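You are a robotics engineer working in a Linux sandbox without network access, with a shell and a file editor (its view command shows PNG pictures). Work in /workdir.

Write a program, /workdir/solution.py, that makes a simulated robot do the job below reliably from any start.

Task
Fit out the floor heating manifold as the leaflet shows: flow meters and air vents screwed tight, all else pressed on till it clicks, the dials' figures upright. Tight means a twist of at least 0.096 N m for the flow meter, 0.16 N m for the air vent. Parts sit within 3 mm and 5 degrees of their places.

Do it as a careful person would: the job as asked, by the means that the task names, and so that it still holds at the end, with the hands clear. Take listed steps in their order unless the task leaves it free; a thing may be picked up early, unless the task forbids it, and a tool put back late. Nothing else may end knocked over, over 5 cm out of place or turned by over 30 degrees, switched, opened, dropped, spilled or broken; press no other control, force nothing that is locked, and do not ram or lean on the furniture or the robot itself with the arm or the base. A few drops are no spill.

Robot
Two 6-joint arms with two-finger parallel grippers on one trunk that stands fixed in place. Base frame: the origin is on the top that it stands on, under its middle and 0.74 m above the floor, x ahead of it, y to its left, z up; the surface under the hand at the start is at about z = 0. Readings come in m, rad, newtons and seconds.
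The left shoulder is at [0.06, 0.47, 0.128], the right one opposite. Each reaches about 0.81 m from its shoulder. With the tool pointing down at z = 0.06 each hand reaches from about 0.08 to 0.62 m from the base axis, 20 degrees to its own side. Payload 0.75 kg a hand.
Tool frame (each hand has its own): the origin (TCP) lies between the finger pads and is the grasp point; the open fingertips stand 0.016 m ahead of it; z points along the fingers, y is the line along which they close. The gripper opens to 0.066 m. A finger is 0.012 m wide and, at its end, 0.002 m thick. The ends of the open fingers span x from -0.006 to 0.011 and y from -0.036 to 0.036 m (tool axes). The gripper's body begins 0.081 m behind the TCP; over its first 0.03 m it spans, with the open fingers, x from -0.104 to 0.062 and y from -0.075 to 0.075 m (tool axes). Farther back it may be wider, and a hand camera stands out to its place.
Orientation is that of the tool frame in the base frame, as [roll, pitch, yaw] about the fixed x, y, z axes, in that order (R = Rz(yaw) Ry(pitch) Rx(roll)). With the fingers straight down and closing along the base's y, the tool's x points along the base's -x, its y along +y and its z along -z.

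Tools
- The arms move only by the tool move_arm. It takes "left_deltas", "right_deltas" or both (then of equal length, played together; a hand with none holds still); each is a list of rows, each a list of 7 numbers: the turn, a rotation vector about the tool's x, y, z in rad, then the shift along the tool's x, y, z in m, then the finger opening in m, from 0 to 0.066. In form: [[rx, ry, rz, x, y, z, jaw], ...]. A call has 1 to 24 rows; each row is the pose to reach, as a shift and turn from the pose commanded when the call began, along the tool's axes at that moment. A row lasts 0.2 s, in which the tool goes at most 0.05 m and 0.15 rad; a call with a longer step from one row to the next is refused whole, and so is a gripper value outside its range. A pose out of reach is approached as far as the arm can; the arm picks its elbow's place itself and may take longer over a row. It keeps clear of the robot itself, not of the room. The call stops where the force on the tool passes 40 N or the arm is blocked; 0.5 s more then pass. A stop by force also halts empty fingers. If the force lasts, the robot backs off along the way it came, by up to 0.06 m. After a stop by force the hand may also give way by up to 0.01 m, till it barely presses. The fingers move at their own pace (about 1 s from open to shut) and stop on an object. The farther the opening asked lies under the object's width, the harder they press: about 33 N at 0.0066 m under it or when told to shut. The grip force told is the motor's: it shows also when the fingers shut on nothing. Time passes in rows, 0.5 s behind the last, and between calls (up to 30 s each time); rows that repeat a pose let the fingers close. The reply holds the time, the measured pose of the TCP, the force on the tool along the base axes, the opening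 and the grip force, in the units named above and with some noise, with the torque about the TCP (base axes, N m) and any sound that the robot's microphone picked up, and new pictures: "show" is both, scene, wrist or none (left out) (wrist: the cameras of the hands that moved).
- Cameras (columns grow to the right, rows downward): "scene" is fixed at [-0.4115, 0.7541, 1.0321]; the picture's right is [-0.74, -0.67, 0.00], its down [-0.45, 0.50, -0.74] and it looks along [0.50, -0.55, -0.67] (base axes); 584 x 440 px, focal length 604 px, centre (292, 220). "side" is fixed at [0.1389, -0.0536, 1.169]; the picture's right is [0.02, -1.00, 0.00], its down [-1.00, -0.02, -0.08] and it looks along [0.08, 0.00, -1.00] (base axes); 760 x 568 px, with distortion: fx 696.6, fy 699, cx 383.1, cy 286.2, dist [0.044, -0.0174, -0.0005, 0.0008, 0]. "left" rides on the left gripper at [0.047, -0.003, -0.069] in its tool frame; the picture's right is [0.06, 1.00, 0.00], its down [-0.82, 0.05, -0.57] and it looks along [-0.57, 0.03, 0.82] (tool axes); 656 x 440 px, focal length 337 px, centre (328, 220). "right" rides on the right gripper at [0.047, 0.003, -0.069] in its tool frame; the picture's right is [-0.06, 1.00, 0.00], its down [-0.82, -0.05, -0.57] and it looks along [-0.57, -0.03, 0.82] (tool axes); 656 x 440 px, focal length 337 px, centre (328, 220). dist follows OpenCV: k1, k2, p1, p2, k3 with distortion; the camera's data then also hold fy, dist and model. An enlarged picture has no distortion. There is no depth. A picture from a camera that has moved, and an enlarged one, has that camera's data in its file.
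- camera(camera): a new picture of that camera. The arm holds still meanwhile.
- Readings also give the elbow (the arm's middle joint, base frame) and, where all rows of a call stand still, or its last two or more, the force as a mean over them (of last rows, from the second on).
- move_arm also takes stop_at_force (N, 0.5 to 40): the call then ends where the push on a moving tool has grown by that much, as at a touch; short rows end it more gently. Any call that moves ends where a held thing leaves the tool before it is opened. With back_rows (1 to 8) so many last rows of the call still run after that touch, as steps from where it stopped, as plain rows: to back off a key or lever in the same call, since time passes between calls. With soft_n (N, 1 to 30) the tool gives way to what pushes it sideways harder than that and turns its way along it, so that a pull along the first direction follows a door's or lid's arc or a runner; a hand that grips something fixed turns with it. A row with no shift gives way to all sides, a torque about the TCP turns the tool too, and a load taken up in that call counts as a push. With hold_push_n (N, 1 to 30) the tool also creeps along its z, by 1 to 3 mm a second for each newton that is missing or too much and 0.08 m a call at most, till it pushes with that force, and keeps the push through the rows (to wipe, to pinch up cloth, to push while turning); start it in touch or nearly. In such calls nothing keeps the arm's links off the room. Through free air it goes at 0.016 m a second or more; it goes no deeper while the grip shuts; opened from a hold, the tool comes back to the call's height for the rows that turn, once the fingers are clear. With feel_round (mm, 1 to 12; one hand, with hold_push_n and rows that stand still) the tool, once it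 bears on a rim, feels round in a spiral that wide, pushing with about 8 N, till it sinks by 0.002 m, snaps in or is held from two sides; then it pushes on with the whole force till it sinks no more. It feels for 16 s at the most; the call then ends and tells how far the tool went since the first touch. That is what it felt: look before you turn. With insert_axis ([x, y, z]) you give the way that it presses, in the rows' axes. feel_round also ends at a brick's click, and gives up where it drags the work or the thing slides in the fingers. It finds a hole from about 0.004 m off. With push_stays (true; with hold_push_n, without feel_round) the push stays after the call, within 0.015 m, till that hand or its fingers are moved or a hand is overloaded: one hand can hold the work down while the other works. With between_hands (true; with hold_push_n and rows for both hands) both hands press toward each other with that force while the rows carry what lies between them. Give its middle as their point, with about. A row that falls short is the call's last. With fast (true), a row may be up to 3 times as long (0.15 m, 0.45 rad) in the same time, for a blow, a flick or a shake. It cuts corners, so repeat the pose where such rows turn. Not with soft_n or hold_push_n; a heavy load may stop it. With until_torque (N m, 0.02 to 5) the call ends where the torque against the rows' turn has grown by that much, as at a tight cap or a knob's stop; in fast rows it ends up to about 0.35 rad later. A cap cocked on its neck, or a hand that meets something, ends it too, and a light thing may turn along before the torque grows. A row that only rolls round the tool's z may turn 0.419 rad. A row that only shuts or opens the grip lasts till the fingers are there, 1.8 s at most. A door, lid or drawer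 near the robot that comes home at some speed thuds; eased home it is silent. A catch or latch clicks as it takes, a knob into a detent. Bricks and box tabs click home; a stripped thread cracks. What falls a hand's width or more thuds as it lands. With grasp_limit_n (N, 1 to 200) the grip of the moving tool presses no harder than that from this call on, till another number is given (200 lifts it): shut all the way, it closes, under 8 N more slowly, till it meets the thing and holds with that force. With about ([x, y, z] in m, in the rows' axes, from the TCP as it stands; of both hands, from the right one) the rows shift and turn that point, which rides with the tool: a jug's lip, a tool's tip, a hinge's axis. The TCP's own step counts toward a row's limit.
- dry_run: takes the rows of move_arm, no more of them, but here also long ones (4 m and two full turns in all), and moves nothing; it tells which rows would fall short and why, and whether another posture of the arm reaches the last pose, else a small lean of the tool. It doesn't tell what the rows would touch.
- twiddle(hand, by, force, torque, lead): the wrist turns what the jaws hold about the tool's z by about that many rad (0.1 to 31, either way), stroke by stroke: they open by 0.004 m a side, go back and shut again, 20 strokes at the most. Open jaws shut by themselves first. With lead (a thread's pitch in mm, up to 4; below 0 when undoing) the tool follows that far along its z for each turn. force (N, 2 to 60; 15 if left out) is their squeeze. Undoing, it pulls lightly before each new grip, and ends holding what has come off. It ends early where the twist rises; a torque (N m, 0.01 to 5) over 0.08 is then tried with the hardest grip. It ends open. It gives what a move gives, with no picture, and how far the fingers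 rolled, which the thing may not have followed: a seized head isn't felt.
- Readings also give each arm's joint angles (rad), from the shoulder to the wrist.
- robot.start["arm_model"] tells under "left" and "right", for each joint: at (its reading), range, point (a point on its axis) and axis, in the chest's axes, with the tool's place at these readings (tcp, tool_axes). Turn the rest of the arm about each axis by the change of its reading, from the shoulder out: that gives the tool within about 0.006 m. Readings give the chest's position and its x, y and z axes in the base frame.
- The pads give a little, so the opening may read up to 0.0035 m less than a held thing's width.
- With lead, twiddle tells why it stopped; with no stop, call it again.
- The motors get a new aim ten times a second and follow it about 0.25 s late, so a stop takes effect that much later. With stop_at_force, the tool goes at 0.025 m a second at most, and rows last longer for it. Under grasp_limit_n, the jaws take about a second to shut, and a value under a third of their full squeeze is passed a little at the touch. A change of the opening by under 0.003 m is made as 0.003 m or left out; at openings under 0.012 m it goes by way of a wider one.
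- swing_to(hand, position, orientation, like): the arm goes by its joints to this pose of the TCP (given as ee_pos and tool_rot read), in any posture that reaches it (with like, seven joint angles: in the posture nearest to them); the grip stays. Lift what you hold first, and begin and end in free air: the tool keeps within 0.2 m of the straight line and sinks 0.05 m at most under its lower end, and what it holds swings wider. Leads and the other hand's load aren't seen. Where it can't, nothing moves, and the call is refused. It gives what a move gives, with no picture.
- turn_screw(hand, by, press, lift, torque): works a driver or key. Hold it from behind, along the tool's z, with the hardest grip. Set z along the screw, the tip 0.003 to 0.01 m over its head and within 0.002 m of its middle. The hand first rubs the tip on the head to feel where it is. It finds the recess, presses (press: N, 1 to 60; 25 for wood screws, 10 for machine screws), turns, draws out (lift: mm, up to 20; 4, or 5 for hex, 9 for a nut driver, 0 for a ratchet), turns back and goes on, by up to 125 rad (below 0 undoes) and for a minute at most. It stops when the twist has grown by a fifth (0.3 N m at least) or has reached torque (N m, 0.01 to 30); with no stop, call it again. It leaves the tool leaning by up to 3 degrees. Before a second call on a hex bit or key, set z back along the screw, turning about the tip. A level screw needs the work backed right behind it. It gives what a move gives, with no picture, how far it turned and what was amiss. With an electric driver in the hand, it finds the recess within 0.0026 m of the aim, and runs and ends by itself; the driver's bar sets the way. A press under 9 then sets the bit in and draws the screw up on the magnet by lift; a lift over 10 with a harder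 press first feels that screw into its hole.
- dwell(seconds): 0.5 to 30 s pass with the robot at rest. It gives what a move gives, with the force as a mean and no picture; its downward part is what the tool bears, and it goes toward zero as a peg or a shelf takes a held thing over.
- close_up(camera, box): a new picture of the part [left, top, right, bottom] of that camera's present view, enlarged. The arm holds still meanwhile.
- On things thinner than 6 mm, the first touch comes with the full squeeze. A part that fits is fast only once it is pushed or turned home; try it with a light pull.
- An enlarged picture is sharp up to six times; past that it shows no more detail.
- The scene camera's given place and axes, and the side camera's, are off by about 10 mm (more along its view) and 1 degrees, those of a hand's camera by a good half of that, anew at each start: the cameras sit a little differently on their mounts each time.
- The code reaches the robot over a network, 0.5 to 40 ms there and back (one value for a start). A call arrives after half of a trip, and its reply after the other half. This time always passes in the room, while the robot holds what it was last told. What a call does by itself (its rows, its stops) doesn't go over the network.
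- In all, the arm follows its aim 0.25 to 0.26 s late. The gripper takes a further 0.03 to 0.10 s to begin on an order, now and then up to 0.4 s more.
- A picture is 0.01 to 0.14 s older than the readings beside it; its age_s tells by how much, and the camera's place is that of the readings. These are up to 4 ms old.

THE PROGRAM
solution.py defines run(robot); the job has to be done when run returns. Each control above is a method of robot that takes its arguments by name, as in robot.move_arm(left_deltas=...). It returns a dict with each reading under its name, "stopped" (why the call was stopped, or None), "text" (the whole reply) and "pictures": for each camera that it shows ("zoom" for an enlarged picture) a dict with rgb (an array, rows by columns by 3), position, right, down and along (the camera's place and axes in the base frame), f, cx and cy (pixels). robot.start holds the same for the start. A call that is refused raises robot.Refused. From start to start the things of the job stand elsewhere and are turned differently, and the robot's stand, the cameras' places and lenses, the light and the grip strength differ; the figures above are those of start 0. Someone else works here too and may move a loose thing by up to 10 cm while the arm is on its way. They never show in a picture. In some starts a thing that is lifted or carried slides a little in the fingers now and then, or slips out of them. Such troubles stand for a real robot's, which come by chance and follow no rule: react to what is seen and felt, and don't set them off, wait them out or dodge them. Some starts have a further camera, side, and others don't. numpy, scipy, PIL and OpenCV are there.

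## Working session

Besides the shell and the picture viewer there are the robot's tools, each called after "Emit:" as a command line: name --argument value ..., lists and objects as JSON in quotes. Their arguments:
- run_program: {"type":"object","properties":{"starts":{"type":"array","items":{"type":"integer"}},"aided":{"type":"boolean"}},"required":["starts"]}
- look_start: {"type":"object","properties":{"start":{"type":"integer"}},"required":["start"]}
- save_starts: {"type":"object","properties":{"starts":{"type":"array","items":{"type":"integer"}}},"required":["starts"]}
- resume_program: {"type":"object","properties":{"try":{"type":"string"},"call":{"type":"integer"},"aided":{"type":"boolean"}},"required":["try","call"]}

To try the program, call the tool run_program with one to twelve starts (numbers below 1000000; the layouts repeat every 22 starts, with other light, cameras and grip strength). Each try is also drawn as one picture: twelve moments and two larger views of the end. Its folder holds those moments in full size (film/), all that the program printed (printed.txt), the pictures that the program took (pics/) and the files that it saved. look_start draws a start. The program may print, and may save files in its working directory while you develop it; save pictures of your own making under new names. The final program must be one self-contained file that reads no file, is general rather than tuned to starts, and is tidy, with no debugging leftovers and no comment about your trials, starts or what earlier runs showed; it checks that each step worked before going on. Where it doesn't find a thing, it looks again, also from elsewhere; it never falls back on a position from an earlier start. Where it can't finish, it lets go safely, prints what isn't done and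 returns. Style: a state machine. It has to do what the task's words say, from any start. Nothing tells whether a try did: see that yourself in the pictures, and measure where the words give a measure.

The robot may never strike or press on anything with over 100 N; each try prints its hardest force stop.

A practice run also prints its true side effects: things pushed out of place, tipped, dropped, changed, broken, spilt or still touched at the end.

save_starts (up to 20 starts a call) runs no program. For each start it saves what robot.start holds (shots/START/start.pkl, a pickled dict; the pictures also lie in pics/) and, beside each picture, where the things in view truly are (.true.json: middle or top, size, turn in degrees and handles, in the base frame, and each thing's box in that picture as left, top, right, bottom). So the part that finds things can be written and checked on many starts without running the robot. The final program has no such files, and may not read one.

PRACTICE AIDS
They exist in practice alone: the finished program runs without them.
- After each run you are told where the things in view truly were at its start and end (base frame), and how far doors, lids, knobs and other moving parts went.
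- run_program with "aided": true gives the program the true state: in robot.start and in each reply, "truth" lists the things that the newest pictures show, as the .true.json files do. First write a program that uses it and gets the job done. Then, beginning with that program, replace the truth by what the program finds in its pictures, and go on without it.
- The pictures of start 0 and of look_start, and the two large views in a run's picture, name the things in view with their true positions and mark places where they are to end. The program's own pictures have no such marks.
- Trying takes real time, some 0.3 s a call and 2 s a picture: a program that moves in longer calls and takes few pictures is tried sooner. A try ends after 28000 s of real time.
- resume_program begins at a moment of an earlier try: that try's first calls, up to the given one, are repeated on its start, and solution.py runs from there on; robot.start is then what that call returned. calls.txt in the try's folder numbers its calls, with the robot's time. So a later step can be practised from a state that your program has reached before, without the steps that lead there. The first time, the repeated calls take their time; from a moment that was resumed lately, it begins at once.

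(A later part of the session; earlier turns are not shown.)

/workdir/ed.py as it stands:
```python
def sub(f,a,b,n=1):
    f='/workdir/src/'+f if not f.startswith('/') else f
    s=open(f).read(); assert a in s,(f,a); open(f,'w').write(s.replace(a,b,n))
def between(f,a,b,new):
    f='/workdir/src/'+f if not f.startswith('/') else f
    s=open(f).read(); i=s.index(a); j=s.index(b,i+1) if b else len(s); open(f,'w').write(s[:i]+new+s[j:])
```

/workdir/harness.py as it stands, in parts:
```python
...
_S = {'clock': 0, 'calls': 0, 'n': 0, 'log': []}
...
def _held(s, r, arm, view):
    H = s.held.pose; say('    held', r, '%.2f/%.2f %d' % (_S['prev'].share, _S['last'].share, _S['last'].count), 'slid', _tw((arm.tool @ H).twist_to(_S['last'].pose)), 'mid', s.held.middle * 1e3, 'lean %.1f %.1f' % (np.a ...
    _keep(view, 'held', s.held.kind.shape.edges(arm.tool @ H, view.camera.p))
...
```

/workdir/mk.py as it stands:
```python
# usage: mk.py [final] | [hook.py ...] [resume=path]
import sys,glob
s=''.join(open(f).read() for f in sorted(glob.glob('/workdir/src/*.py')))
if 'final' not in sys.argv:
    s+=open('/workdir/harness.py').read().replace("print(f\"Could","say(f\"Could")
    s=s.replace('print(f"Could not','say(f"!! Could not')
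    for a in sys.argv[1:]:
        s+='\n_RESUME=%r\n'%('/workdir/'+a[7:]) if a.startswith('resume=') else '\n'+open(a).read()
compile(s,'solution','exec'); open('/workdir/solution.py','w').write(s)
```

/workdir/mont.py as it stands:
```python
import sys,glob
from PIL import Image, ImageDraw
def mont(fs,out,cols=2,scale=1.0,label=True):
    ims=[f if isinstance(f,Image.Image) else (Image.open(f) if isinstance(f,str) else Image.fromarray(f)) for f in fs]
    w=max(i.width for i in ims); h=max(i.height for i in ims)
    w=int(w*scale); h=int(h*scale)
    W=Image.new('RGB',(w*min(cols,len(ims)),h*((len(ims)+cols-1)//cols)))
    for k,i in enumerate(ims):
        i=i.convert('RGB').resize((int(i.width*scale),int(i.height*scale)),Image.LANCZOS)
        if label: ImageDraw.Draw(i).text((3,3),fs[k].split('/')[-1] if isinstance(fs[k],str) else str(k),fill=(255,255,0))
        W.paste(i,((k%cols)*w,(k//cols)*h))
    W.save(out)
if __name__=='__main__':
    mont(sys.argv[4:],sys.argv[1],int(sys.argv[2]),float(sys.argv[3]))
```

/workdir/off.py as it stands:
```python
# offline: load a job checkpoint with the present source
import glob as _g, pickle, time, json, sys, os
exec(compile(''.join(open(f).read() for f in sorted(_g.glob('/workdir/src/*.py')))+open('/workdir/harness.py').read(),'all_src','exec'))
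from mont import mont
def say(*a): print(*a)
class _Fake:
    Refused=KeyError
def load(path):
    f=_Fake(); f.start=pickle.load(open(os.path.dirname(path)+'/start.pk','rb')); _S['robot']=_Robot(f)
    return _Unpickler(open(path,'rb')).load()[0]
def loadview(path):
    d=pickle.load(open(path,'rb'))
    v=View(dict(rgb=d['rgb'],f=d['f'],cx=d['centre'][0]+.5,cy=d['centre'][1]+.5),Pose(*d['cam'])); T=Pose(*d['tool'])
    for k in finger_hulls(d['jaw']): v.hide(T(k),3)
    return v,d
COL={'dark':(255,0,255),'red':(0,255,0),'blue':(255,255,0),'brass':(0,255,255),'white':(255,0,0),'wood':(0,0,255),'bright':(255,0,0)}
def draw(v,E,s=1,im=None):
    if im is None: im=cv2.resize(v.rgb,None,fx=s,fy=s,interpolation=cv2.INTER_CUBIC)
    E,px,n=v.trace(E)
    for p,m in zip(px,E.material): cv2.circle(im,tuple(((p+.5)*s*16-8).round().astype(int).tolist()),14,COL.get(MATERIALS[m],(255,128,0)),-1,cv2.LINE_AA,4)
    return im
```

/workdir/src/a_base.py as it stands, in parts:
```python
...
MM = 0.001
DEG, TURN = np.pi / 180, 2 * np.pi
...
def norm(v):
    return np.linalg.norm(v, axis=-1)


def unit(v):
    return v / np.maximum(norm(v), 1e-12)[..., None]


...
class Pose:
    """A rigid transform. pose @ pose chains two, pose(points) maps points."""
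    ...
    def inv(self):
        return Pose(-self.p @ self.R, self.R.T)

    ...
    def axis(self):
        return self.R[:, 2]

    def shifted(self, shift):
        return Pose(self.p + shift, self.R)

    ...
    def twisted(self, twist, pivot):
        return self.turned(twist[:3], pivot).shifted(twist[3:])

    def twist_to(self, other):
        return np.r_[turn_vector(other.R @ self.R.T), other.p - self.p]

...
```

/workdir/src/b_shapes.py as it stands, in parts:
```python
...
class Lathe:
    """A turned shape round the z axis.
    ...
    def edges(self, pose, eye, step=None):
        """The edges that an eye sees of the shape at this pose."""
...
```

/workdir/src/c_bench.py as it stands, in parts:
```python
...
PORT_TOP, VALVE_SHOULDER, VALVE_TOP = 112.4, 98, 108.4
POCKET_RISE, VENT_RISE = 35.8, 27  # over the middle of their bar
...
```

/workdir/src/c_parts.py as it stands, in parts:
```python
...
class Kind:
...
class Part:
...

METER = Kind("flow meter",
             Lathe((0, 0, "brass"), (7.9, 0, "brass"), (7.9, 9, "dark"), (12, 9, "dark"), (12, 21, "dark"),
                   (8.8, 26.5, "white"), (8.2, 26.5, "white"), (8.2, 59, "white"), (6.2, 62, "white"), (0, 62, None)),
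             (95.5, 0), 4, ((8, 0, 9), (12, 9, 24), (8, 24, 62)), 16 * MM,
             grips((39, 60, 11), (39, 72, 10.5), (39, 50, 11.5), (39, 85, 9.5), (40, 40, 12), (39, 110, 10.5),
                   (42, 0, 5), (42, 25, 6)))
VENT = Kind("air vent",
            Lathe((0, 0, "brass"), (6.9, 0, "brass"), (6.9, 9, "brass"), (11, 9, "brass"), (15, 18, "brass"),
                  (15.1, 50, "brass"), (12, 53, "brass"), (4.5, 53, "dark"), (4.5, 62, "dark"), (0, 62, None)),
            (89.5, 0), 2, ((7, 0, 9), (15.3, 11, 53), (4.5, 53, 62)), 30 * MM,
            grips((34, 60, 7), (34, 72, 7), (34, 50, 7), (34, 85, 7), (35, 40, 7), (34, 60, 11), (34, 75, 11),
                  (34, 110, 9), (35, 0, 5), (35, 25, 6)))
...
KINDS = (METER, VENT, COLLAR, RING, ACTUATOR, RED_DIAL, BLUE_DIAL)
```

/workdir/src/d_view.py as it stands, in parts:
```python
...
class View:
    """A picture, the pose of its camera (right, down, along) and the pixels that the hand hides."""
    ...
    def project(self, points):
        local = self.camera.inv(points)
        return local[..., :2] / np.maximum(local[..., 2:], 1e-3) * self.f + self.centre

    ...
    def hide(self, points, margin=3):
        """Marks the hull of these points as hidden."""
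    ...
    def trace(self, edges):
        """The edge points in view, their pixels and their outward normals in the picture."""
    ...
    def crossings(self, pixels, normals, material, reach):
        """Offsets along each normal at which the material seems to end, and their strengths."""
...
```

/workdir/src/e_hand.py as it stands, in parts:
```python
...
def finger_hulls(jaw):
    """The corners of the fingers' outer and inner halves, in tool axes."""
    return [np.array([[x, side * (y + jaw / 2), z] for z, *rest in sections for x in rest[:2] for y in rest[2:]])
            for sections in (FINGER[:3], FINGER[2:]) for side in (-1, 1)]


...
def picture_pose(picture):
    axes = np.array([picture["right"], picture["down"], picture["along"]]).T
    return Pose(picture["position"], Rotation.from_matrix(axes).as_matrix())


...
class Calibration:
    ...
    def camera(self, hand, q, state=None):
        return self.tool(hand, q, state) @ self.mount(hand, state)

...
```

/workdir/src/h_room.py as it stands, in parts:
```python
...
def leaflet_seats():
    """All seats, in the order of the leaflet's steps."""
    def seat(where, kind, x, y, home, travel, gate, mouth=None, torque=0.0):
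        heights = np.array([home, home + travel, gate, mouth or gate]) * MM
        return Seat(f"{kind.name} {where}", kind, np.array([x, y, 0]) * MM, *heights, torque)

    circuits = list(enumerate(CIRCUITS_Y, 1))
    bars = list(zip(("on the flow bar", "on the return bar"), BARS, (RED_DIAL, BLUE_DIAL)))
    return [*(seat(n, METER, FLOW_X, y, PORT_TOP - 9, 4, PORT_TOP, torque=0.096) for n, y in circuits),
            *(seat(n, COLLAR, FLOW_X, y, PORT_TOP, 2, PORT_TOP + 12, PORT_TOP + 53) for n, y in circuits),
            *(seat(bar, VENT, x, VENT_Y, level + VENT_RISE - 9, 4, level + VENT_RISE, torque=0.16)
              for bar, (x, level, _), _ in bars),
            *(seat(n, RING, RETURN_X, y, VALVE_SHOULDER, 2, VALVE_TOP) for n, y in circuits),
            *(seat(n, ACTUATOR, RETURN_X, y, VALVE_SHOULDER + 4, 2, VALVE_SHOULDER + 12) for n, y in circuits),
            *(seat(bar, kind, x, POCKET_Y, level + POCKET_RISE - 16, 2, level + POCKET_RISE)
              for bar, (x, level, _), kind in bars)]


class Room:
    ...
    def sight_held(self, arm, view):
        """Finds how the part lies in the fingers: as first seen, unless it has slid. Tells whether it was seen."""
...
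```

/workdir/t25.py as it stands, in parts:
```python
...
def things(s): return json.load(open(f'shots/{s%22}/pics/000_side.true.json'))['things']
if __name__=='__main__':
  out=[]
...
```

View /workdir/v/a.png

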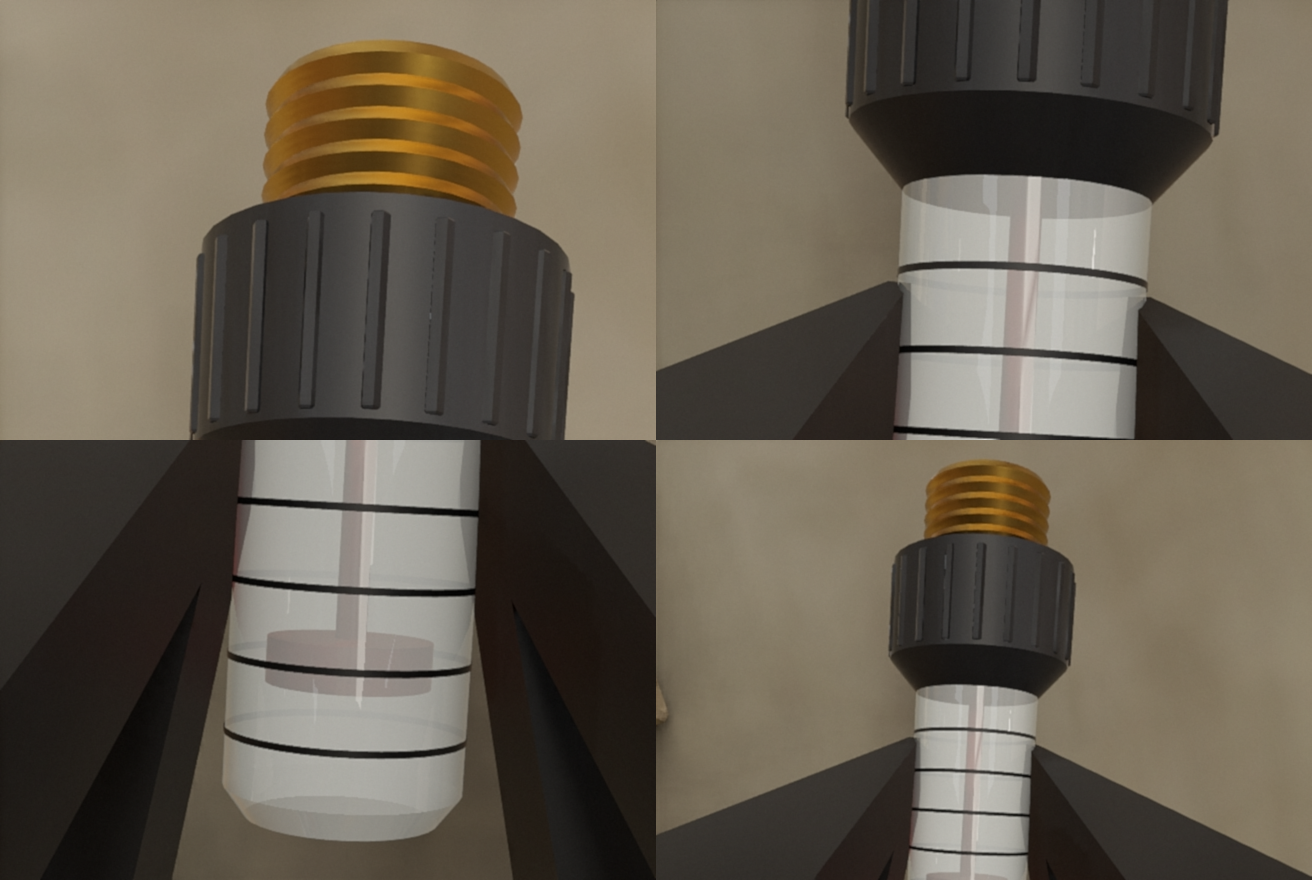

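```bash
cd /workdir; cat > t43.py <<'E'
exec(open('off.py').read())
from scipy.optimize import least_squares
np.set_printoptions(precision=2,suppress=True)
def zoomview(path):
    p=pickle.load(open(path,'rb')); return View(p,picture_pose(p))
def solve(groups,make,names,x0,sig,rounds=5,reach0=10):
    """groups: list of (views, pose, prior sigmas(6) )"""
    x=np.array(x0,float); poses=[g[1] for g in groups]
    for it in range(rounds):
        reach=[reach0,6,4,3,3,3,3,3][it]
        n=len(x); N=n+6*len(groups); A=np.zeros((N,N)); b=np.zeros(N); res=[]
        sh=make(*x); shs=[make(*(x+0.02*e)) for e in np.eye(n)]
        for gi,(views,p0,ps) in enumerate(groups):
            pose=poses[gi]; piv=pose(sh.middle)
            for v in views:
                E=sh.edges(pose,v.camera.p,v.step)
                E,px,nm=v.trace(E)
                if len(E)<5: continue
                off,st=v.crossings(px,nm,E.material,reach)
                odds=st*np.exp(-.5*(off/(reach*.5))**2); k=odds.argmax(1); o=off[np.arange(len(k)),k]; w=(odds.max(1)>.15)/(1+(o/(reach*.3))**2)
                J=np.zeros((len(E),N))
                for j in range(6):
                    t=np.zeros(6); t[j]=1e-5
                    J[:,n+6*gi+j]=((v.project(Pose().twisted(t,piv)(E.point))-px)*nm).sum(1)/1e-5
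                # shape derivative: move each point by interpolated profile change
                loc=pose.inv(E.point); r=norm(loc[:,:2]); rz=np.c_[r,loc[:,2]]
                P=np.c_[sh.r,sh.z]; a,d=P[:-1],np.diff(P,axis=0)
                u=np.clip(((rz[:,None]-a)*d).sum(2)/(d*d).sum(1),0,1); kk=norm(a+u[...,None]*d-rz[:,None]).argmin(1); uu=u[np.arange(len(kk)),kk]
                for j,s2 in enumerate(shs):
                    D=np.c_[s2.r,s2.z]-P; dd=D[kk]*(1-uu[:,None])+D[kk+1]*uu[:,None]
                    l2=loc+np.c_[unit(loc[:,:2])*dd[:,:1],dd[:,1]]
                    J[:,j]=((v.project(pose(l2))-px)*nm).sum(1)/0.02
                w=w*v.weight
                A+=(J.T*w)@J; b+=J.T@(w*o); res+=list(o[w>0])
            s=slice(n+6*gi,n+6*gi+6); A[s,s]+=np.diag(1/ps**2); cur=Pose(p0(sh.middle),p0.R).twist_to(Pose(piv,pose.R)); b[s]-=cur/ps**2
        A[:n,:n]+=np.diag(1/np.array(sig)**2); b[:n]-=(x-x0)/np.array(sig)**2
        d=np.linalg.solve(A,b); x=x+d[:n]
        poses=[p.twisted(d[n+6*i:n+6*i+6],p(sh.middle)) for i,p in enumerate(poses)]
        print(it,'med %.2f'%np.median(np.abs(res)),len(res),dict(zip(names,x.round(2).tolist())))
    print('sd',np.sqrt(np.diag(np.linalg.inv(A)))[:n])
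    return x,poses
def meter(r0,rs,L,rb,rr,zb,rc,zc,rt,zt,re,top):
    return Lathe((0,0,'brass'),(r0,0,'brass'),(rs,1,'brass'),(rs,L,'dark'),(rb,L,'dark'),(rb,zb,'dark'),(rc,zc,'white'),(rt,zc+.01,'white'),(rt,zt,'white'),(re,top,'white'),(0,top,None))
MN='r0 rs L rb rr zb rc zc rt zt re top'.split()
if __name__=='__main__':
    vs=[zoomview('runs/023_start100/z%d.pk'%k) for k in range(3)]
    v,d=loadview('runs/022_start100/v0024.pk'); T=Pose(*d['tool'])
    job=load('runs/022_start100/j0024.pk'); pose=T@job.room.held.pose
    for z in vs:
        z.camera=v.camera; z.step=.5*MM; z.weight=.3
        for k in finger_hulls(d['jaw']): z.hide(T(k),10)
    pose=pose.shifted(-pose.axis*1.0*MM)
    x,poses=solve([(vs,pose,np.r_[[5*DEG]*3,[5*MM]*3])],meter,MN,[6.8,7.9,10.3,12.1,0,22.3,8.3,27.5,8.1,60.5,6.5,63],[1,1,2,.01,1,2,1,2,1,2,1,2],7,14)
    H=T.inv@poses[0]; print(H(meter(*x).middle)*1e3,np.arctan2(H.axis[0],-H.axis[2])/DEG)
    mont([draw(z,meter(*x).edges(poses[0],z.camera.p,.5*MM)) for z in vs],'v/a.png',2,1)
E
python3 t43.py
```

```text
0 med 2.02 350 {'r0': 6.65, 'rs': 8.1, 'L': 10.57, 'rb': 12.1, 'rr': 0.0, 'zb': 21.74, 'rc': 8.15, 'zc': 27.98, 'rt': 8.12, 'zt': 61.04, 're': 6.42, 'top': 63.25}
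1 med 0.67 334 {'r0': 6.35, 'rs': 8.12, 'L': 10.77, 'rb': 12.1, 'rr': 0.0, 'zb': 21.93, 'rc': 8.13, 'zc': 28.14, 'rt': 8.1, 'zt': 61.1, 're': 6.36, 'top': 63.35}
2 med 0.52 319 {'r0': 6.11, 'rs': 8.13, 'L': 10.72, 'rb': 12.1, 'rr': -0.0, 'zb': 21.9, 'rc': 8.14, 'zc': 28.07, 'rt': 8.1, 'zt': 61.04, 're': 6.36, 'top': 63.29}
3 med 0.44 306 {'r0': 6.8, 'rs': 8.14, 'L': 10.67, 'rb': 12.1, 'rr': 0.0, 'zb': 21.89, 'rc': 8.15, 'zc': 28.02, 'rt': 8.1, 'zt': 61.01, 're': 6.38, 'top': 63.24}
4 med 0.39 296 {'r0': 6.6, 'rs': 8.14, 'L': 10.72, 'rb': 12.1, 'rr': -0.0, 'zb': 21.94, 'rc': 8.14, 'zc': 28.05, 'rt': 8.09, 'zt': 61.03, 're': 6.36, 'top': 63.26}
5 med 0.39 299 {'r0': 6.4, 'rs': 8.14, 'L': 10.71, 'rb': 12.1, 'rr': -0.0, 'zb': 21.94, 'rc': 8.13, 'zc': 28.03, 'rt': 8.09, 'zt': 61.01, 're': 6.37, 'top': 63.24}
6 med 0.38 300 {'r0': 6.23, 'rs': 8.15, 'L': 10.68, 'rb': 12.1, 'rr': -0.0, 'zb': 21.93, 'rc': 8.13, 'zc': 28.0, 'rt': 8.09, 'zt': 61.0, 're': 6.37, 'top': 63.22}
sd [0.28 0.03 0.08 0.01 1.   0.12 0.07 0.11 0.03 0.14 0.11 0.11]
[ 9.16  0.11 17.57] -58.60982598532964
```

View /workdir/v/a.png

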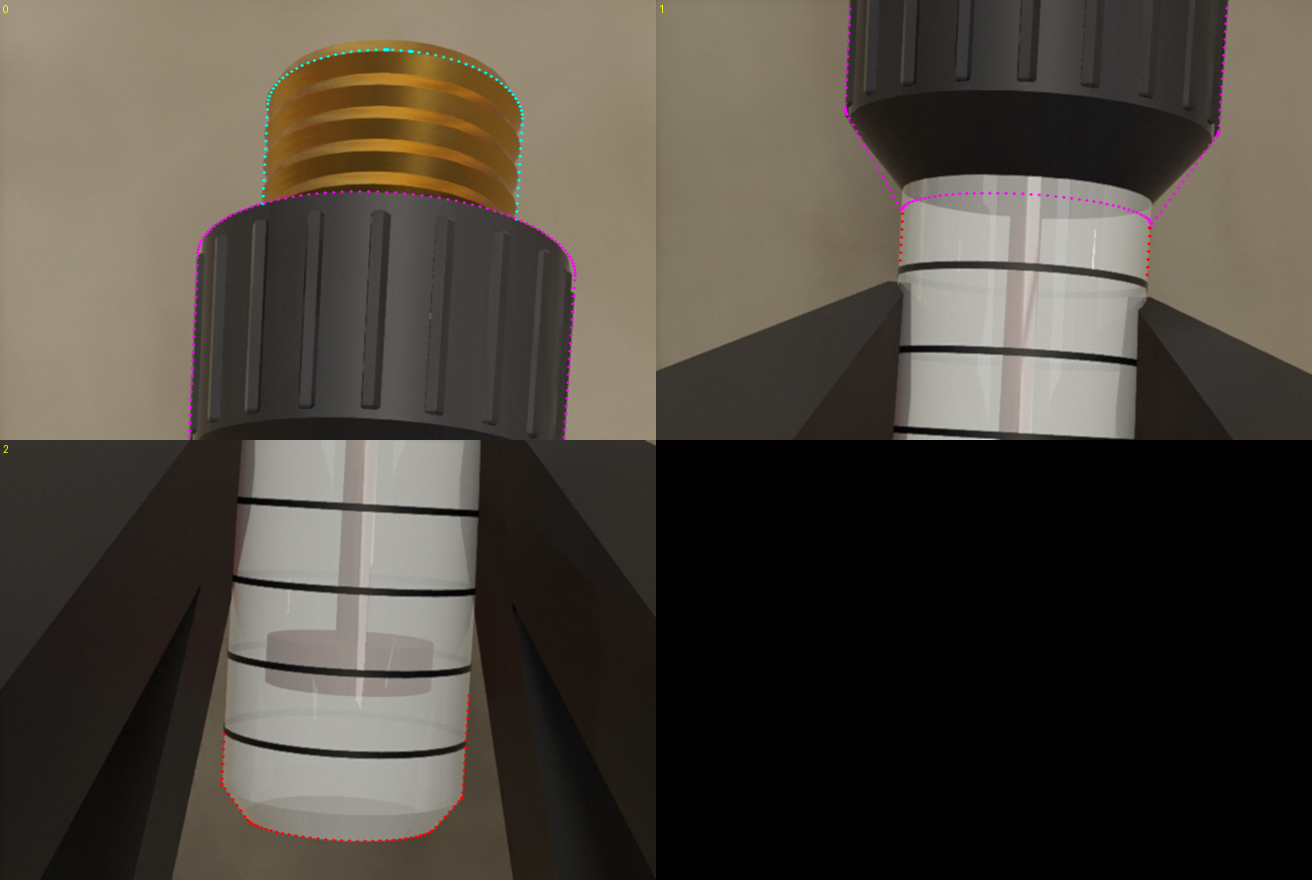

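```bash
cd /workdir; cat > t44.py <<'E'
exec(open('t43.py').read().split("if __name__")[0])
def meter(r0,rs,p,L,rb,rr,zb,rc,zc,rt,z1,dz,w,zt,re,top):
    th=[(r0 if k%2==0 else rs,k*p/2,'brass') for k in range(8)]
    rings=[row for k in range(6) for row in ((rt+1e-4,z1+k*dz-w/2,'dark'),(rt,z1+k*dz+w/2,'white'))]
    return Lathe((0,0,'brass'),(r0,0,'brass','wood'),*th[1:],(r0,L-.01,'dark'),(rb,L,'dark'),(rb,L+1,'dark'),(rr,L+1.01,'dark'),(rr,zb-1,'dark'),(rb,zb-.99,'dark'),(rb,zb,'dark'),(rc,zc,'white'),(rt,zc+.01,'white'),*rings,(rt,zt,'white'),(re,top,'white'),(0,top,None))
MN='r0 rs p L rb rr zb rc zc rt z1 dz w zt re top'.split()
vs=[zoomview('runs/023_start100/z%d.pk'%k) for k in range(3)]
v,d=loadview('runs/022_start100/v0024.pk'); T=Pose(*d['tool'])
job=load('runs/022_start100/j0024.pk'); pose=T@job.room.held.pose
for z in vs:
    z.camera=v.camera; z.step=.5*MM; z.weight=.3
    for k in finger_hulls(d['jaw']): z.hide(T(k),10)
pose=pose.shifted(-pose.axis*1.0*MM)
x,poses=solve([(vs,pose,np.r_[[.5*DEG]*3,[5*MM]*3])],meter,MN,[7,8,2.4,10.6,11.8,12.1,21.6,8.1,26.4,8,32,5,.5,60,6.4,62],[.1,1,.1,2,1,1,2,1,2,1,2,1,.1,2,1,.01],8,8)
H=T.inv@poses[0]; print(H(meter(*x).middle)*1e3,np.arctan2(H.axis[0],-H.axis[2])/DEG)
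mont([draw(z,meter(*x).edges(poses[0],z.camera.p,.5*MM)) for z in vs],'v/a.png',3,.8)
E
python3 t44.py | tail -4
```

```text
6 med 0.15 780 {'r0': 7.02, 'rs': 8.02, 'p': 2.58, 'L': 10.23, 'rb': 11.6, 'rr': 11.92, 'zb': 22.33, 'rc': 8.04, 'zc': 26.33, 'rt': 8.06, 'z1': 31.6, 'dz': 5.02, 'w': 0.43, 'zt': 59.91, 're': 6.31, 'top': 62.0}
7 med 0.15 779 {'r0': 7.02, 'rs': 8.01, 'p': 2.58, 'L': 10.22, 'rb': 11.59, 'rr': 11.92, 'zb': 22.32, 'rc': 8.03, 'zc': 26.31, 'rt': 8.06, 'z1': 31.58, 'dz': 5.02, 'w': 0.43, 'zt': 59.91, 're': 6.28, 'top': 62.0}
sd [0.08 0.04 0.04 0.07 0.06 0.05 0.12 0.07 0.11 0.04 0.13 0.02 0.01 0.24 0.28 0.01]
[ 9.69  0.07 16.77] -60.22139992526398
```

View /workdir/v/a.png

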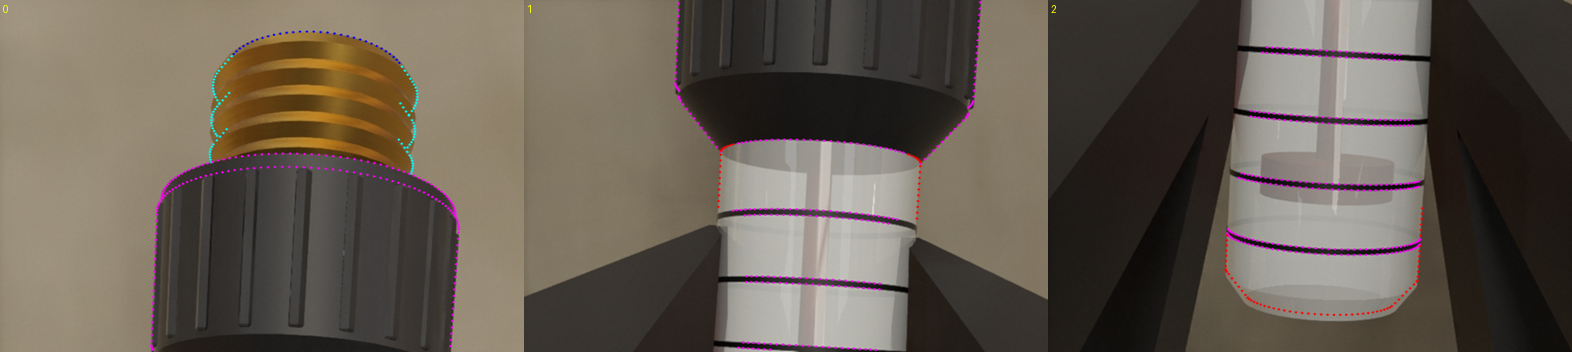

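```bash
cd /workdir; cat > h_x.py <<'E'
def run(robot):
    for k,box in enumerate(([205,0,435,154],[205,140,435,294],[170,0,498,220])):
        p=robot.close_up(camera='left',box=box)['pictures']['zoom']
        cv2.imwrite('z%d.png'%k,p['rgb'][...,::-1]); _pk.dump(p,open('z%d.pk'%k,'wb'))
E
python3 mk.py h_x.py
```

```text
(no output)
```

Emit:
resume_program --try "021_start39" --call 25 --aided true

```text
start 39: the program ran to its end; ended at 39 s after 3 calls; force stops 0; side effects: air vent2 is still touched; picture: runs/024_start39/film.png
truly, at the start (base frame, m): flow meter middle [0.28, 0.248, 0.011], turned 53.0 degrees; locking collar middle [0.503, -0.021, 0.008], turned 42.0 degrees; adapter ring middle [0.22, -0.259, 0.006], turned -98.0 degrees; valve actuator middle [0.194, -0.437, 0.026], turned 41.0 degrees; flow meter middle [0.459, 0.208, 0.011], turned -76.0 degrees; locking collar middle [0.472, -0.154, 0.008], turned -53.0 degrees; adapter ring middle [0.513, -0.373, 0.006], turned 66.0 degrees; valve actuator middle [0.125, -0.298, 0.026], turned -152.0 degrees; flow meter middle [0.496, 0.321, 0.011], turned 51.0 degrees; locking collar middle [0.425, -0.265, 0.008], turned 96.0 degrees; adapter ring middle [0.138, 0.012, 0.006], turned -98.0 degrees; valve actuator middle [0.352, -0.342, 0.026], turned 52.0 degrees; flow meter middle [0.2, 0.408, 0.011], turned 52.0 degrees; locking collar middle [0.147, -0.188, 0.008], turned -165.0 degrees; adapter ring middle [0.375, -0.421, 0.006], turned 100.0 degrees; valve actuator middle [0.442, -0.4, 0.026], turned 148.0 degrees
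truly, at the end (base frame, m): flow meter middle [0.28, 0.248, 0.011], turned 53.0 degrees; locking collar middle [0.503, -0.021, 0.008], turned 42.0 degrees; adapter ring middle [0.22, -0.259, 0.006], turned -98.0 degrees; valve actuator middle [0.194, -0.437, 0.026], turned 41.0 degrees; flow meter middle [0.459, 0.208, 0.011], turned -76.0 degrees; locking collar middle [0.472, -0.154, 0.008], turned -53.0 degrees; adapter ring middle [0.513, -0.373, 0.006], turned 66.0 degrees; valve actuator middle [0.125, -0.298, 0.026], turned -152.0 degrees; flow meter middle [0.496, 0.321, 0.011], turned 51.0 degrees; locking collar middle [0.425, -0.265, 0.008], turned 96.0 degrees; adapter ring middle [0.138, 0.012, 0.006], turned -98.0 degrees; valve actuator middle [0.352, -0.342, 0.026], turned 52.0 degrees; flow meter middle [0.2, 0.408, 0.011], turned 52.0 degrees; locking collar middle [0.147, -0.188, 0.008], turned -165.0 degrees; adapter ring middle [0.375, -0.421, 0.006], turned 100.0 degrees; valve actuator middle [0.442, -0.4, 0.026], turned 148.0 degrees
```

```bash
cd /workdir; cat > t45.py <<'E'
exec(open('t43.py').read().split("if __name__")[0])
vs=[zoomview('runs/024_start39/z%d.pk'%k) for k in range(2)]
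v,d=loadview('runs/021_start39/v0025.pk'); T=Pose(*d['tool'])
job=load('runs/021_start39/j0025.pk'); pose=T@job.room.held.pose
for z in vs:
    z.camera=v.camera; z.step=1*MM; z.weight=.3
    for k in finger_hulls(d['jaw']): z.hide(T(k),10)
print(job.room.held.middle*1e3, Part(VENT,Pose(*d['held'][1:])).middle*1e3)
mont([draw(z,VENT.shape.edges(pose,z.camera.p,1*MM)) for z in vs],'v/a.png',2,1.2)
E
python3 t45.py
```

```text
[4.43 0.01 8.02] [4.81 0.   8.86]
```

View /workdir/v/a.png

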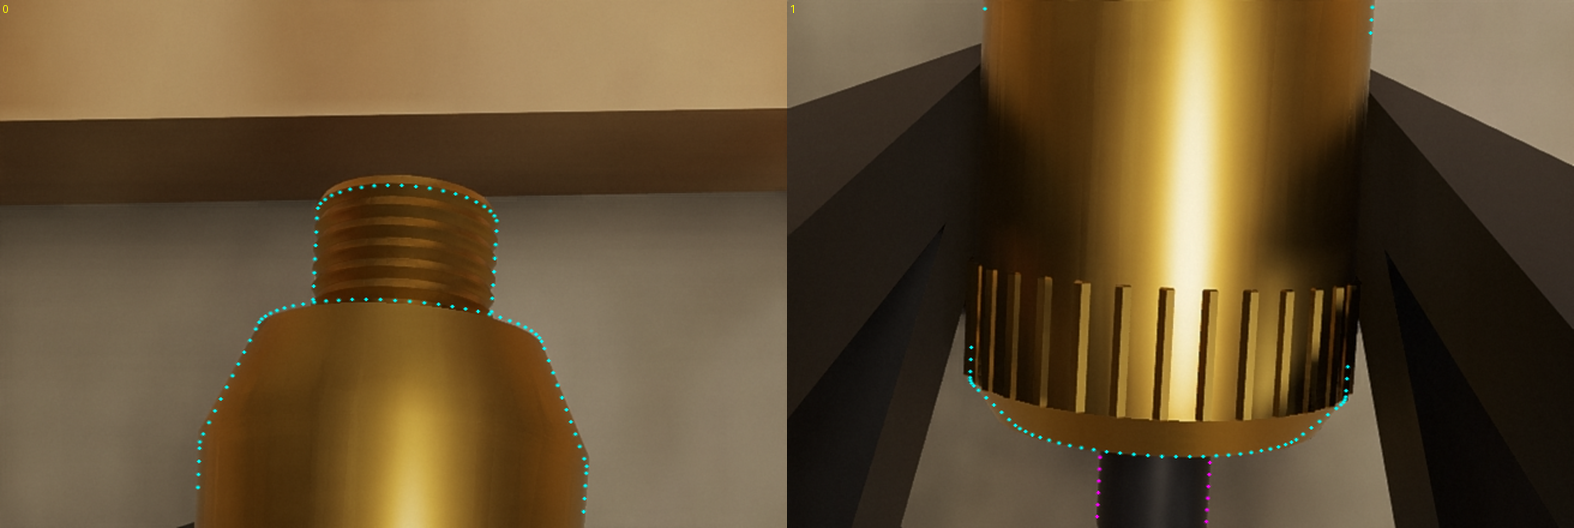

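```bash
cd /workdir; cat > t45.py <<'E'
exec(open('t43.py').read().split("if __name__")[0])
vs=[zoomview('runs/024_start39/z%d.pk'%k) for k in range(2)]
v,d=loadview('runs/021_start39/v0025.pk'); T=Pose(*d['tool'])
job=load('runs/021_start39/j0025.pk'); pose=T@job.room.held.pose
for z in vs:
    z.camera=v.camera; z.step=.7*MM; z.weight=.3
    for k in finger_hulls(d['jaw']): z.hide(T(k),3)
v.step=1.5*MM; v.weight=.3; vs.append(v)
def vent(r0,rs,L,r1,rb,z2,rr,z3,r4,z4,rc,top):
    return Lathe((0,0,'brass'),(r0,0,'brass','wood'),(rs,1,'brass'),(rs,L,'brass'),(r1,L,'brass'),(rb,z2,'brass'),(rb,z3-7,'brass'),(rr,z3-6.9,'brass'),(rr,z3,'brass'),(rb,z3+.1,'brass'),(r4,z4,'brass'),(rc,z4,'dark'),(rc,top,'dark'),(0,top,None))
N='r0 rs L r1 rb z2 rr z3 r4 z4 rc top'.split()
pose=pose.shifted(-pose.axis*1.0*MM)
x,poses=solve([(vs,pose,np.r_[[.5*DEG]*3,[5*MM]*3])],vent,N,[6.2,6.9,10,11,15,19,15.4,51,12,54,4.5,63],[.1,1,1,1,.01,1,1,1,1,1,1,2],8,8)
H=T.inv@poses[0]; print(H(vent(*x).middle)*1e3,np.arctan2(H.axis[0],-H.axis[2])/DEG)
mont([draw(z,vent(*x).edges(poses[0],z.camera.p,z.step)) for z in vs],'v/a.png',3,.8)
E
python3 t45.py | tail -3
```

```text
7 med 0.26 368 {'r0': 6.22, 'rs': 6.92, 'L': 10.19, 'r1': 10.99, 'rb': 15.0, 'z2': 18.22, 'rr': 15.54, 'z3': 50.23, 'r4': 12.97, 'z4': 53.46, 'rc': 4.47, 'top': 62.53}
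sd [0.09 0.05 0.1  0.09 0.01 0.14 0.07 0.15 0.15 0.16 0.05 0.26]
[5.14 0.03 7.96] -60.41514665532375
```

View /workdir/v/a.png

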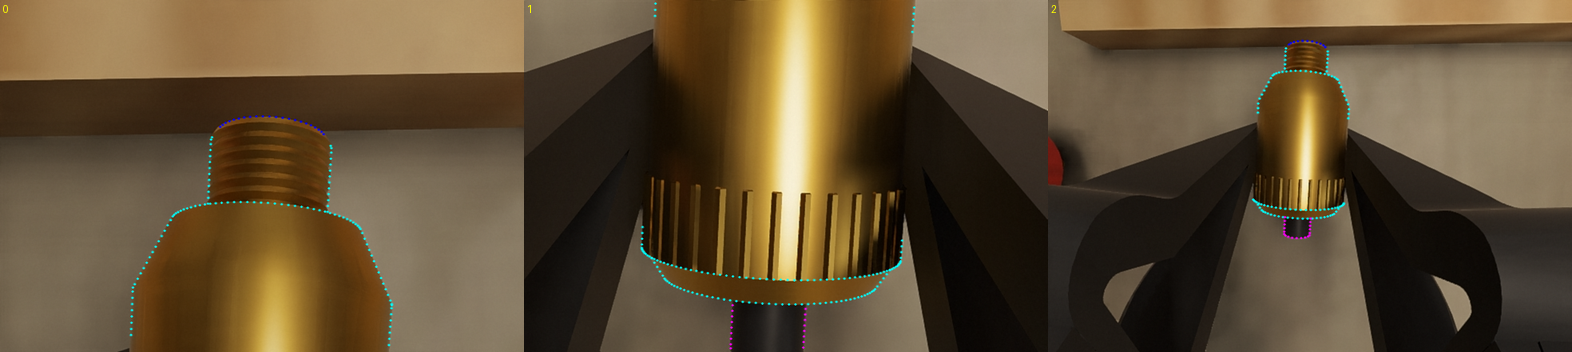

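```bash
cd /workdir; cat ed.py; python3 - <<'E'
from ed import *
between('src/c_parts.py','METER = Kind(','             (95.5, 0), 4','''METER = Kind("flow meter",
             Lathe((0, 0, "brass"), (7.1, 0, "brass", "wood"), (7.8, 1, "brass"), (7.8, 10, "dark"), (11.8, 10, "dark"),
                   (11.8, 22, "dark"), (8, 26, "white"), (8, 60, "white"), (6.5, 62, "white"), (0, 62, None)),
''')
between('src/c_parts.py','VENT = Kind(','            (89.5, 0), 2','''VENT = Kind("air vent",
            Lathe((0, 0, "brass"), (6.2, 0, "brass", "wood"), (6.9, 1, "brass"), (6.9, 10, "brass"), (11, 10, "brass"),
                  (15, 18, "brass"), (15, 38, "brass"), (15.5, 50, "brass"), (13, 53, "brass"), (4.5, 53, "dark"),
                  (4.5, 62, "dark"), (0, 62, None)),
''')
sub('src/h_room.py','PORT_TOP - 9, 4, PORT_TOP','PORT_TOP - 10, 4.5, PORT_TOP')
sub('src/h_room.py','level + VENT_RISE - 9, 4,','level + VENT_RISE - 10, 4.5,')
E
sed -n '/^METER/,/^COLLAR/p' src/c_parts.py
cat > t46.py <<'E'
exec(open('off.py').read())
# replay in-hand fits
for run in sys.argv[1:]:
    prev=None
    job=load(sorted(_g.glob('runs/'+run+'/j*.pk'))[1]); room=job.room
    for f in sorted(_g.glob('runs/'+run+'/v*.pk')):
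        v,d=loadview(f)
        if not d['held']: prev=None; continue
        kind=next(k for k in KINDS if k.name==d['held'][0]); T=Pose(*d['tool'])
        class A: tool=T; jaw=d['jaw']
        if prev is None:
            room.held=Part(kind,Pose(*d['held'][1:])); room.taken=dataclasses.replace(room.held,doubt=2*MM); prev=1
            H=room.held.pose; print(run,kind.name,'prior',room.held.middle*1e3,'lean %.1f'%(np.arctan2(H.axis[0],-H.axis[2])/DEG))
        _S['calls']=int(f[-7:-3]); os.chdir('v'); print(f[-7:-3],end=''); room.sight_held(A,v); os.chdir('..')
E
python3 t46.py 022_start100 022_start94 021_start39 021_start16 | cut -c1-150
```

```text
def sub(f,a,b,n=1):
    f='/workdir/src/'+f if not f.startswith('/') else f
    s=open(f).read(); assert a in s,(f,a); open(f,'w').write(s.replace(a,b,n))
def between(f,a,b,new):
    f='/workdir/src/'+f if not f.startswith('/') else f
    s=open(f).read(); i=s.index(a); j=s.index(b,i+1) if b else len(s); open(f,'w').write(s[:i]+new+s[j:])
METER = Kind("flow meter",
             Lathe((0, 0, "brass"), (7.9, 0, "brass"), (7.9, 9, "dark"), (12, 9, "dark"), (12, 21, "dark"),
                   (8.8, 26.5, "white"), (8.2, 26.5, "white"), (8.2, 59, "white"), (6.2, 62, "white"), (0, 62, None)),
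             (95.5, 0), 4, ((8, 0, 9), (12, 9, 24), (8, 24, 62)), 16 * MM,
             grips((39, 60, 11), (39, 72, 10.5), (39, 50, 11.5), (39, 85, 9.5), (40, 40, 12), (39, 110, 10.5),
                   (42, 0, 5), (42, 25, 6)))
VENT = Kind("air vent",
            Lathe((0, 0, "brass"), (6.9, 0, "brass"), (6.9, 9, "brass"), (11, 9, "brass"), (15, 18, "brass"),
                  (15.1, 50, "brass"), (12, 53, "brass"), (4.5, 53, "dark"), (4.5, 62, "dark"), (0, 62, None)),
            (89.5, 0), 2, ((7, 0, 9), (15.3, 11, 53), (4.5, 53, 62)), 30 * MM,
            grips((34, 60, 7), (34, 72, 7), (34, 50, 7), (34, 85, 7), (35, 40, 7), (34, 60, 11), (34, 75, 11),
                  (34, 110, 9), (35, 0, 5), (35, 25, 6)))
COLLAR = Kind("locking collar",
022_start100 flow meter prior [ 9.1 -0.  15.7] lean -59.9
0024    held True 0.65/0.70 121 slid [ 2.9 -1.2 -0.2 -0.3 -0.5 -0.4] mid [ 8.4  0.1 17.2] lean -60.1 -0.2 jaw 14.3
0026    held True 0.48/0.64 123 slid [ 0. -0. -0. -0.  0. -0.] mid [ 7.3  0.7 23.6] lean -59.1 -0.5 jaw 14.3
0028    held True 0.57/0.63 123 slid [ 0.5 -1.2 -0.  -0.2 -0.1  0.3] mid [ 7.3  0.6 23.4] lean -59.0 -0.6 jaw 14.3
0093    held True 0.54/0.59 122 slid [-0.2 -1.5  0.  -0.6 -0.5  0.5] mid [ 7.3  0.5 23.3] lean -59.1 -0.5 jaw 14.3
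0157    held True 0.56/0.70 121 slid [ 0. -0.  0.  0.  0. -0.] mid [ 8.5  0.  17.5] lean -54.4 -0.1 jaw 14.3
022_start100 flow meter prior [ 9.2 -0.  15.3] lean -60.2
0174    held True 0.57/0.73 123 slid [-0.  0.  0.  0.  0.  0.] mid [ 5.8 -0.1 18.9] lean -52.8 0.3 jaw 14.5
0176    held True 0.72/0.75 123 slid [-0.1 -0.2  0.   0.1 -0.  -0. ] mid [ 5.9  0.  18.9] lean -52.8 0.7 jaw 14.5
0179    held True 0.76/0.76 124 slid [-0.4 -0.2  0.   0.1 -0.1 -0. ] mid [ 5.9 -0.  18.9] lean -52.9 0.5 jaw 14.5
0248    held True 0.68/0.69 123 slid [-1.1  0.2  0.  -0.1 -0.4 -0.1] mid [ 5.9  0.2 18.9] lean -53.1 -0.1 jaw 14.3
022_start100 flow meter prior [10.3 -0.   6.1] lean -110.4
0325    held True 0.67/0.69 106 slid [-0.1  0.  -0.  -0.1  0.  -0.1] mid [7.9 0.1 9. ] lean -110.2 -0.1 jaw 14.5
0328    held True 0.78/0.59 109 slid [-0.  -2.1 -0.  -0.8  0.  -1.6] mid [8.  0.  9.1] lean -110.4 -0.0 jaw 14.5
022_start100 flow meter prior [-5.1 -0.  15.3] lean 60.2
0344    held True 1.00/1.00 52 slid [ 0.   0.2 -0.1 -0.3  0.1 -0. ] mid [-6.4 -0.  17.8] lean 60.0 0.1 jaw 14.3
0347    held True 0.98/0.98 52 slid [ 0.1  0.1  0.  -0.   0.   0.1] mid [-6.4 -0.  17.8] lean 59.9 0.2 jaw 14.3
0351    held True 0.88/0.96 53 slid [-1.  -0.4  0.   0.  -0.3 -0.8] mid [-6.5 -0.  17.7] lean 60.3 0.2 jaw 14.3
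022_start100 flow meter prior [-5.4  0.  10.2] lean 110.0
0418    held True 0.73/0.66 104 slid [ 0.2 -8.8  0.1  6.2 -1.  -5.6] mid [-6.1  0.1 11.6] lean 110.2 -0.4 jaw 14.5
022_start94 flow meter prior [-6.1 -0.   9.5] lean 85.0
0026    held True 0.89/0.91 74 slid [ 0.   0.4  0.1 -0.1 -0.1  0. ] mid [-6.5 -0.1  8.9] lean 85.2 -0.9 jaw 14.4
0029    held True 0.81/0.80 72 slid [ 0.6  0.9 -0.  -0.3  0.1  0.2] mid [-6.5 -0.1  9.1] lean 85.0 -0.9 jaw 14.4
0033    held True 0.85/0.85 74 slid [ 0.2  0.2 -0.  -0.1  0.   0. ] mid [-6.5 -0.1  9. ] lean 85.1 -0.9 jaw 14.4
022_start94 flow meter prior [ 9.4  0.  16.7] lean -59.8
0101    held True 0.65/0.81 119 slid [ 0.  0. -0. -0.  0.  0.] mid [ 8.6 -0.  18.2] lean -53.9 0.9 jaw 14.4
0103    held True 0.59/0.66 128 slid [ 7.2  1.1  0.1  1.1 -2.8 -3.2] mid [ 8.6  0.2 18.2] lean -53.8 0.7 jaw 14.4
0108    held True 0.63/0.67 127 slid [ 6.   1.7  0.1  0.9 -3.6 -3.3] mid [ 8.6  0.1 18.1] lean -53.8 0.7 jaw 14.4
0173    held True 0.63/0.69 119 slid [-0.3 -0.9  0.   0.2  0.1  0.1] mid [ 8.6  0.3 18.2] lean -53.9 0.4 jaw 14.4
0241    held True 0.73/0.75 123 slid [-7.7  0.1  1.1  0.3 -1.   2.5] mid [ 8.6  0.3 18.1] lean -53.9 0.3 jaw 14.4
022_start94 flow meter prior [-1.6  0.  18.6] lean 39.8
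0257    held True 0.84/0.80 46 slid [-2.3 -3.3 -0.8  0.1 -5.8  0.8] mid [-2.7 -0.  20.4] lean 39.7 0.2 jaw 14.4
0260    held True 0.90/0.93 40 slid [-0.2  0.2 -0.  -0.1 -0.3 -0.3] mid [-2.8  0.1 20.4] lean 39.7 0.3 jaw 14.4
0263    held True 0.85/0.85 48 slid [ 2.1 -0.2 -3.1  0.3  0.5 -4. ] mid [-2.8  0.1 20.3] lean 39.7 0.3 jaw 14.4
022_start94 locking collar prior [3.2 0.  9.7] lean -0.1
0344    held True 0.93/0.94 97 slid [ 0.5 -0.2 -0.   0.   0.1 -0.2] mid [ 2.  -0.2  8.9] lean 1.4 0.1 jaw 31.8
0346    held True 0.94/0.95 97 slid [ 0.3 -0.2  0.   0.1  0.2 -0.3] mid [ 2.  -0.2  9. ] lean 1.6 0.1 jaw 31.8
0351    held True 0.53/0.72 93 slid [ 0. -0.  0.  0.  0.  0.] mid [ 2.9 -0.1  8. ] lean -0.7 1.3 jaw 31.8
022_start94 locking collar prior [ 2.2 -0.  10.2] lean -0.0
0384    held True 1.00/1.00 97 slid [-0.1 -0.5 -0.   0.1 -0.  -0.1] mid [ 1.7 -0.2 10. ] lean 1.2 0.2 jaw 31.5
0386    held True 0.93/0.92 97 slid [ 0.2 -0.3 -0.   0.1  0.1 -0.2] mid [ 1.7 -0.2 10. ] lean 1.5 0.2 jaw 31.5
021_start39 air vent prior [4.8 0.  8.9] lean -60.3
0025    held True 0.87/0.85 114 slid [-0.8  0.1 -0.   0.   0.1  0.4] mid [4.4 0.  8.1] lean -60.6 -0.1 jaw 28.9
0028    held True 0.75/0.77 113 slid [-1.1  0.4  0.  -0.  -0.1 -0.3] mid [4.4 0.  8. ] lean -60.6 -0.0 jaw 28.9
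0031    held True 0.75/0.73 117 slid [ 1.7 -0.6  0.   0.3  0.8  0.2] mid [ 4.4 -0.   8.1] lean -60.7 -0.1 jaw 28.9
021_start39 air vent prior [5.6 0.  7. ] lean -59.9
0105    held True 0.76/0.74 111 slid [-0.7  0.4  0.1  0.1  0.1  0.4] mid [5.5 0.  6.1] lean -60.1 0.4 jaw 28.6
0107    held True 0.60/0.68 114 slid [-0.4 -1.4 -0.   1.3 -0.3 -0. ] mid [5.2 0.1 6.6] lean -60.0 0.6 jaw 28.6
0110    held True 0.66/0.61 116 slid [ -1.3 -11.8  -0.    6.4  -1.   -0.4] mid [5.1 0.1 6.4] lean -60.2 0.6 jaw 28.6
021_start16 flow meter prior [-5.  0. 13.] lean 72.0
0034    held True 0.98/0.98 64 slid [-0.   0.2  0.1 -0.1  0.1 -0. ] mid [-5.2  0.2 14.4] lean 71.8 -0.7 jaw 14.2
0036    held True 0.81/0.83 66 slid [ 0.5 -0.4  0.   0.1  0.1 -0.2] mid [-5.2  0.2 14.2] lean 72.0 -0.7 jaw 14.2
0041    held True 0.84/0.83 66 slid [ 0.4 -0.4  0.   0.1  0.1 -0.2] mid [-5.2  0.3 14.2] lean 72.1 -0.6 jaw 14.2Traceback (most recent call last):
  File "<stdin>", line 2, in <module>
  File "/workdir/ed.py", line 6, in between
    s=open(f).read(); i=s.index(a); j=s.index(b,i+1) if b else len(s); open(f,'w').write(s[:i]+new+s[j:])
      ~~~~^^^
FileNotFoundError: [Errno 2] No such file or directory: '/workdir/src/src/c_parts.py'
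```

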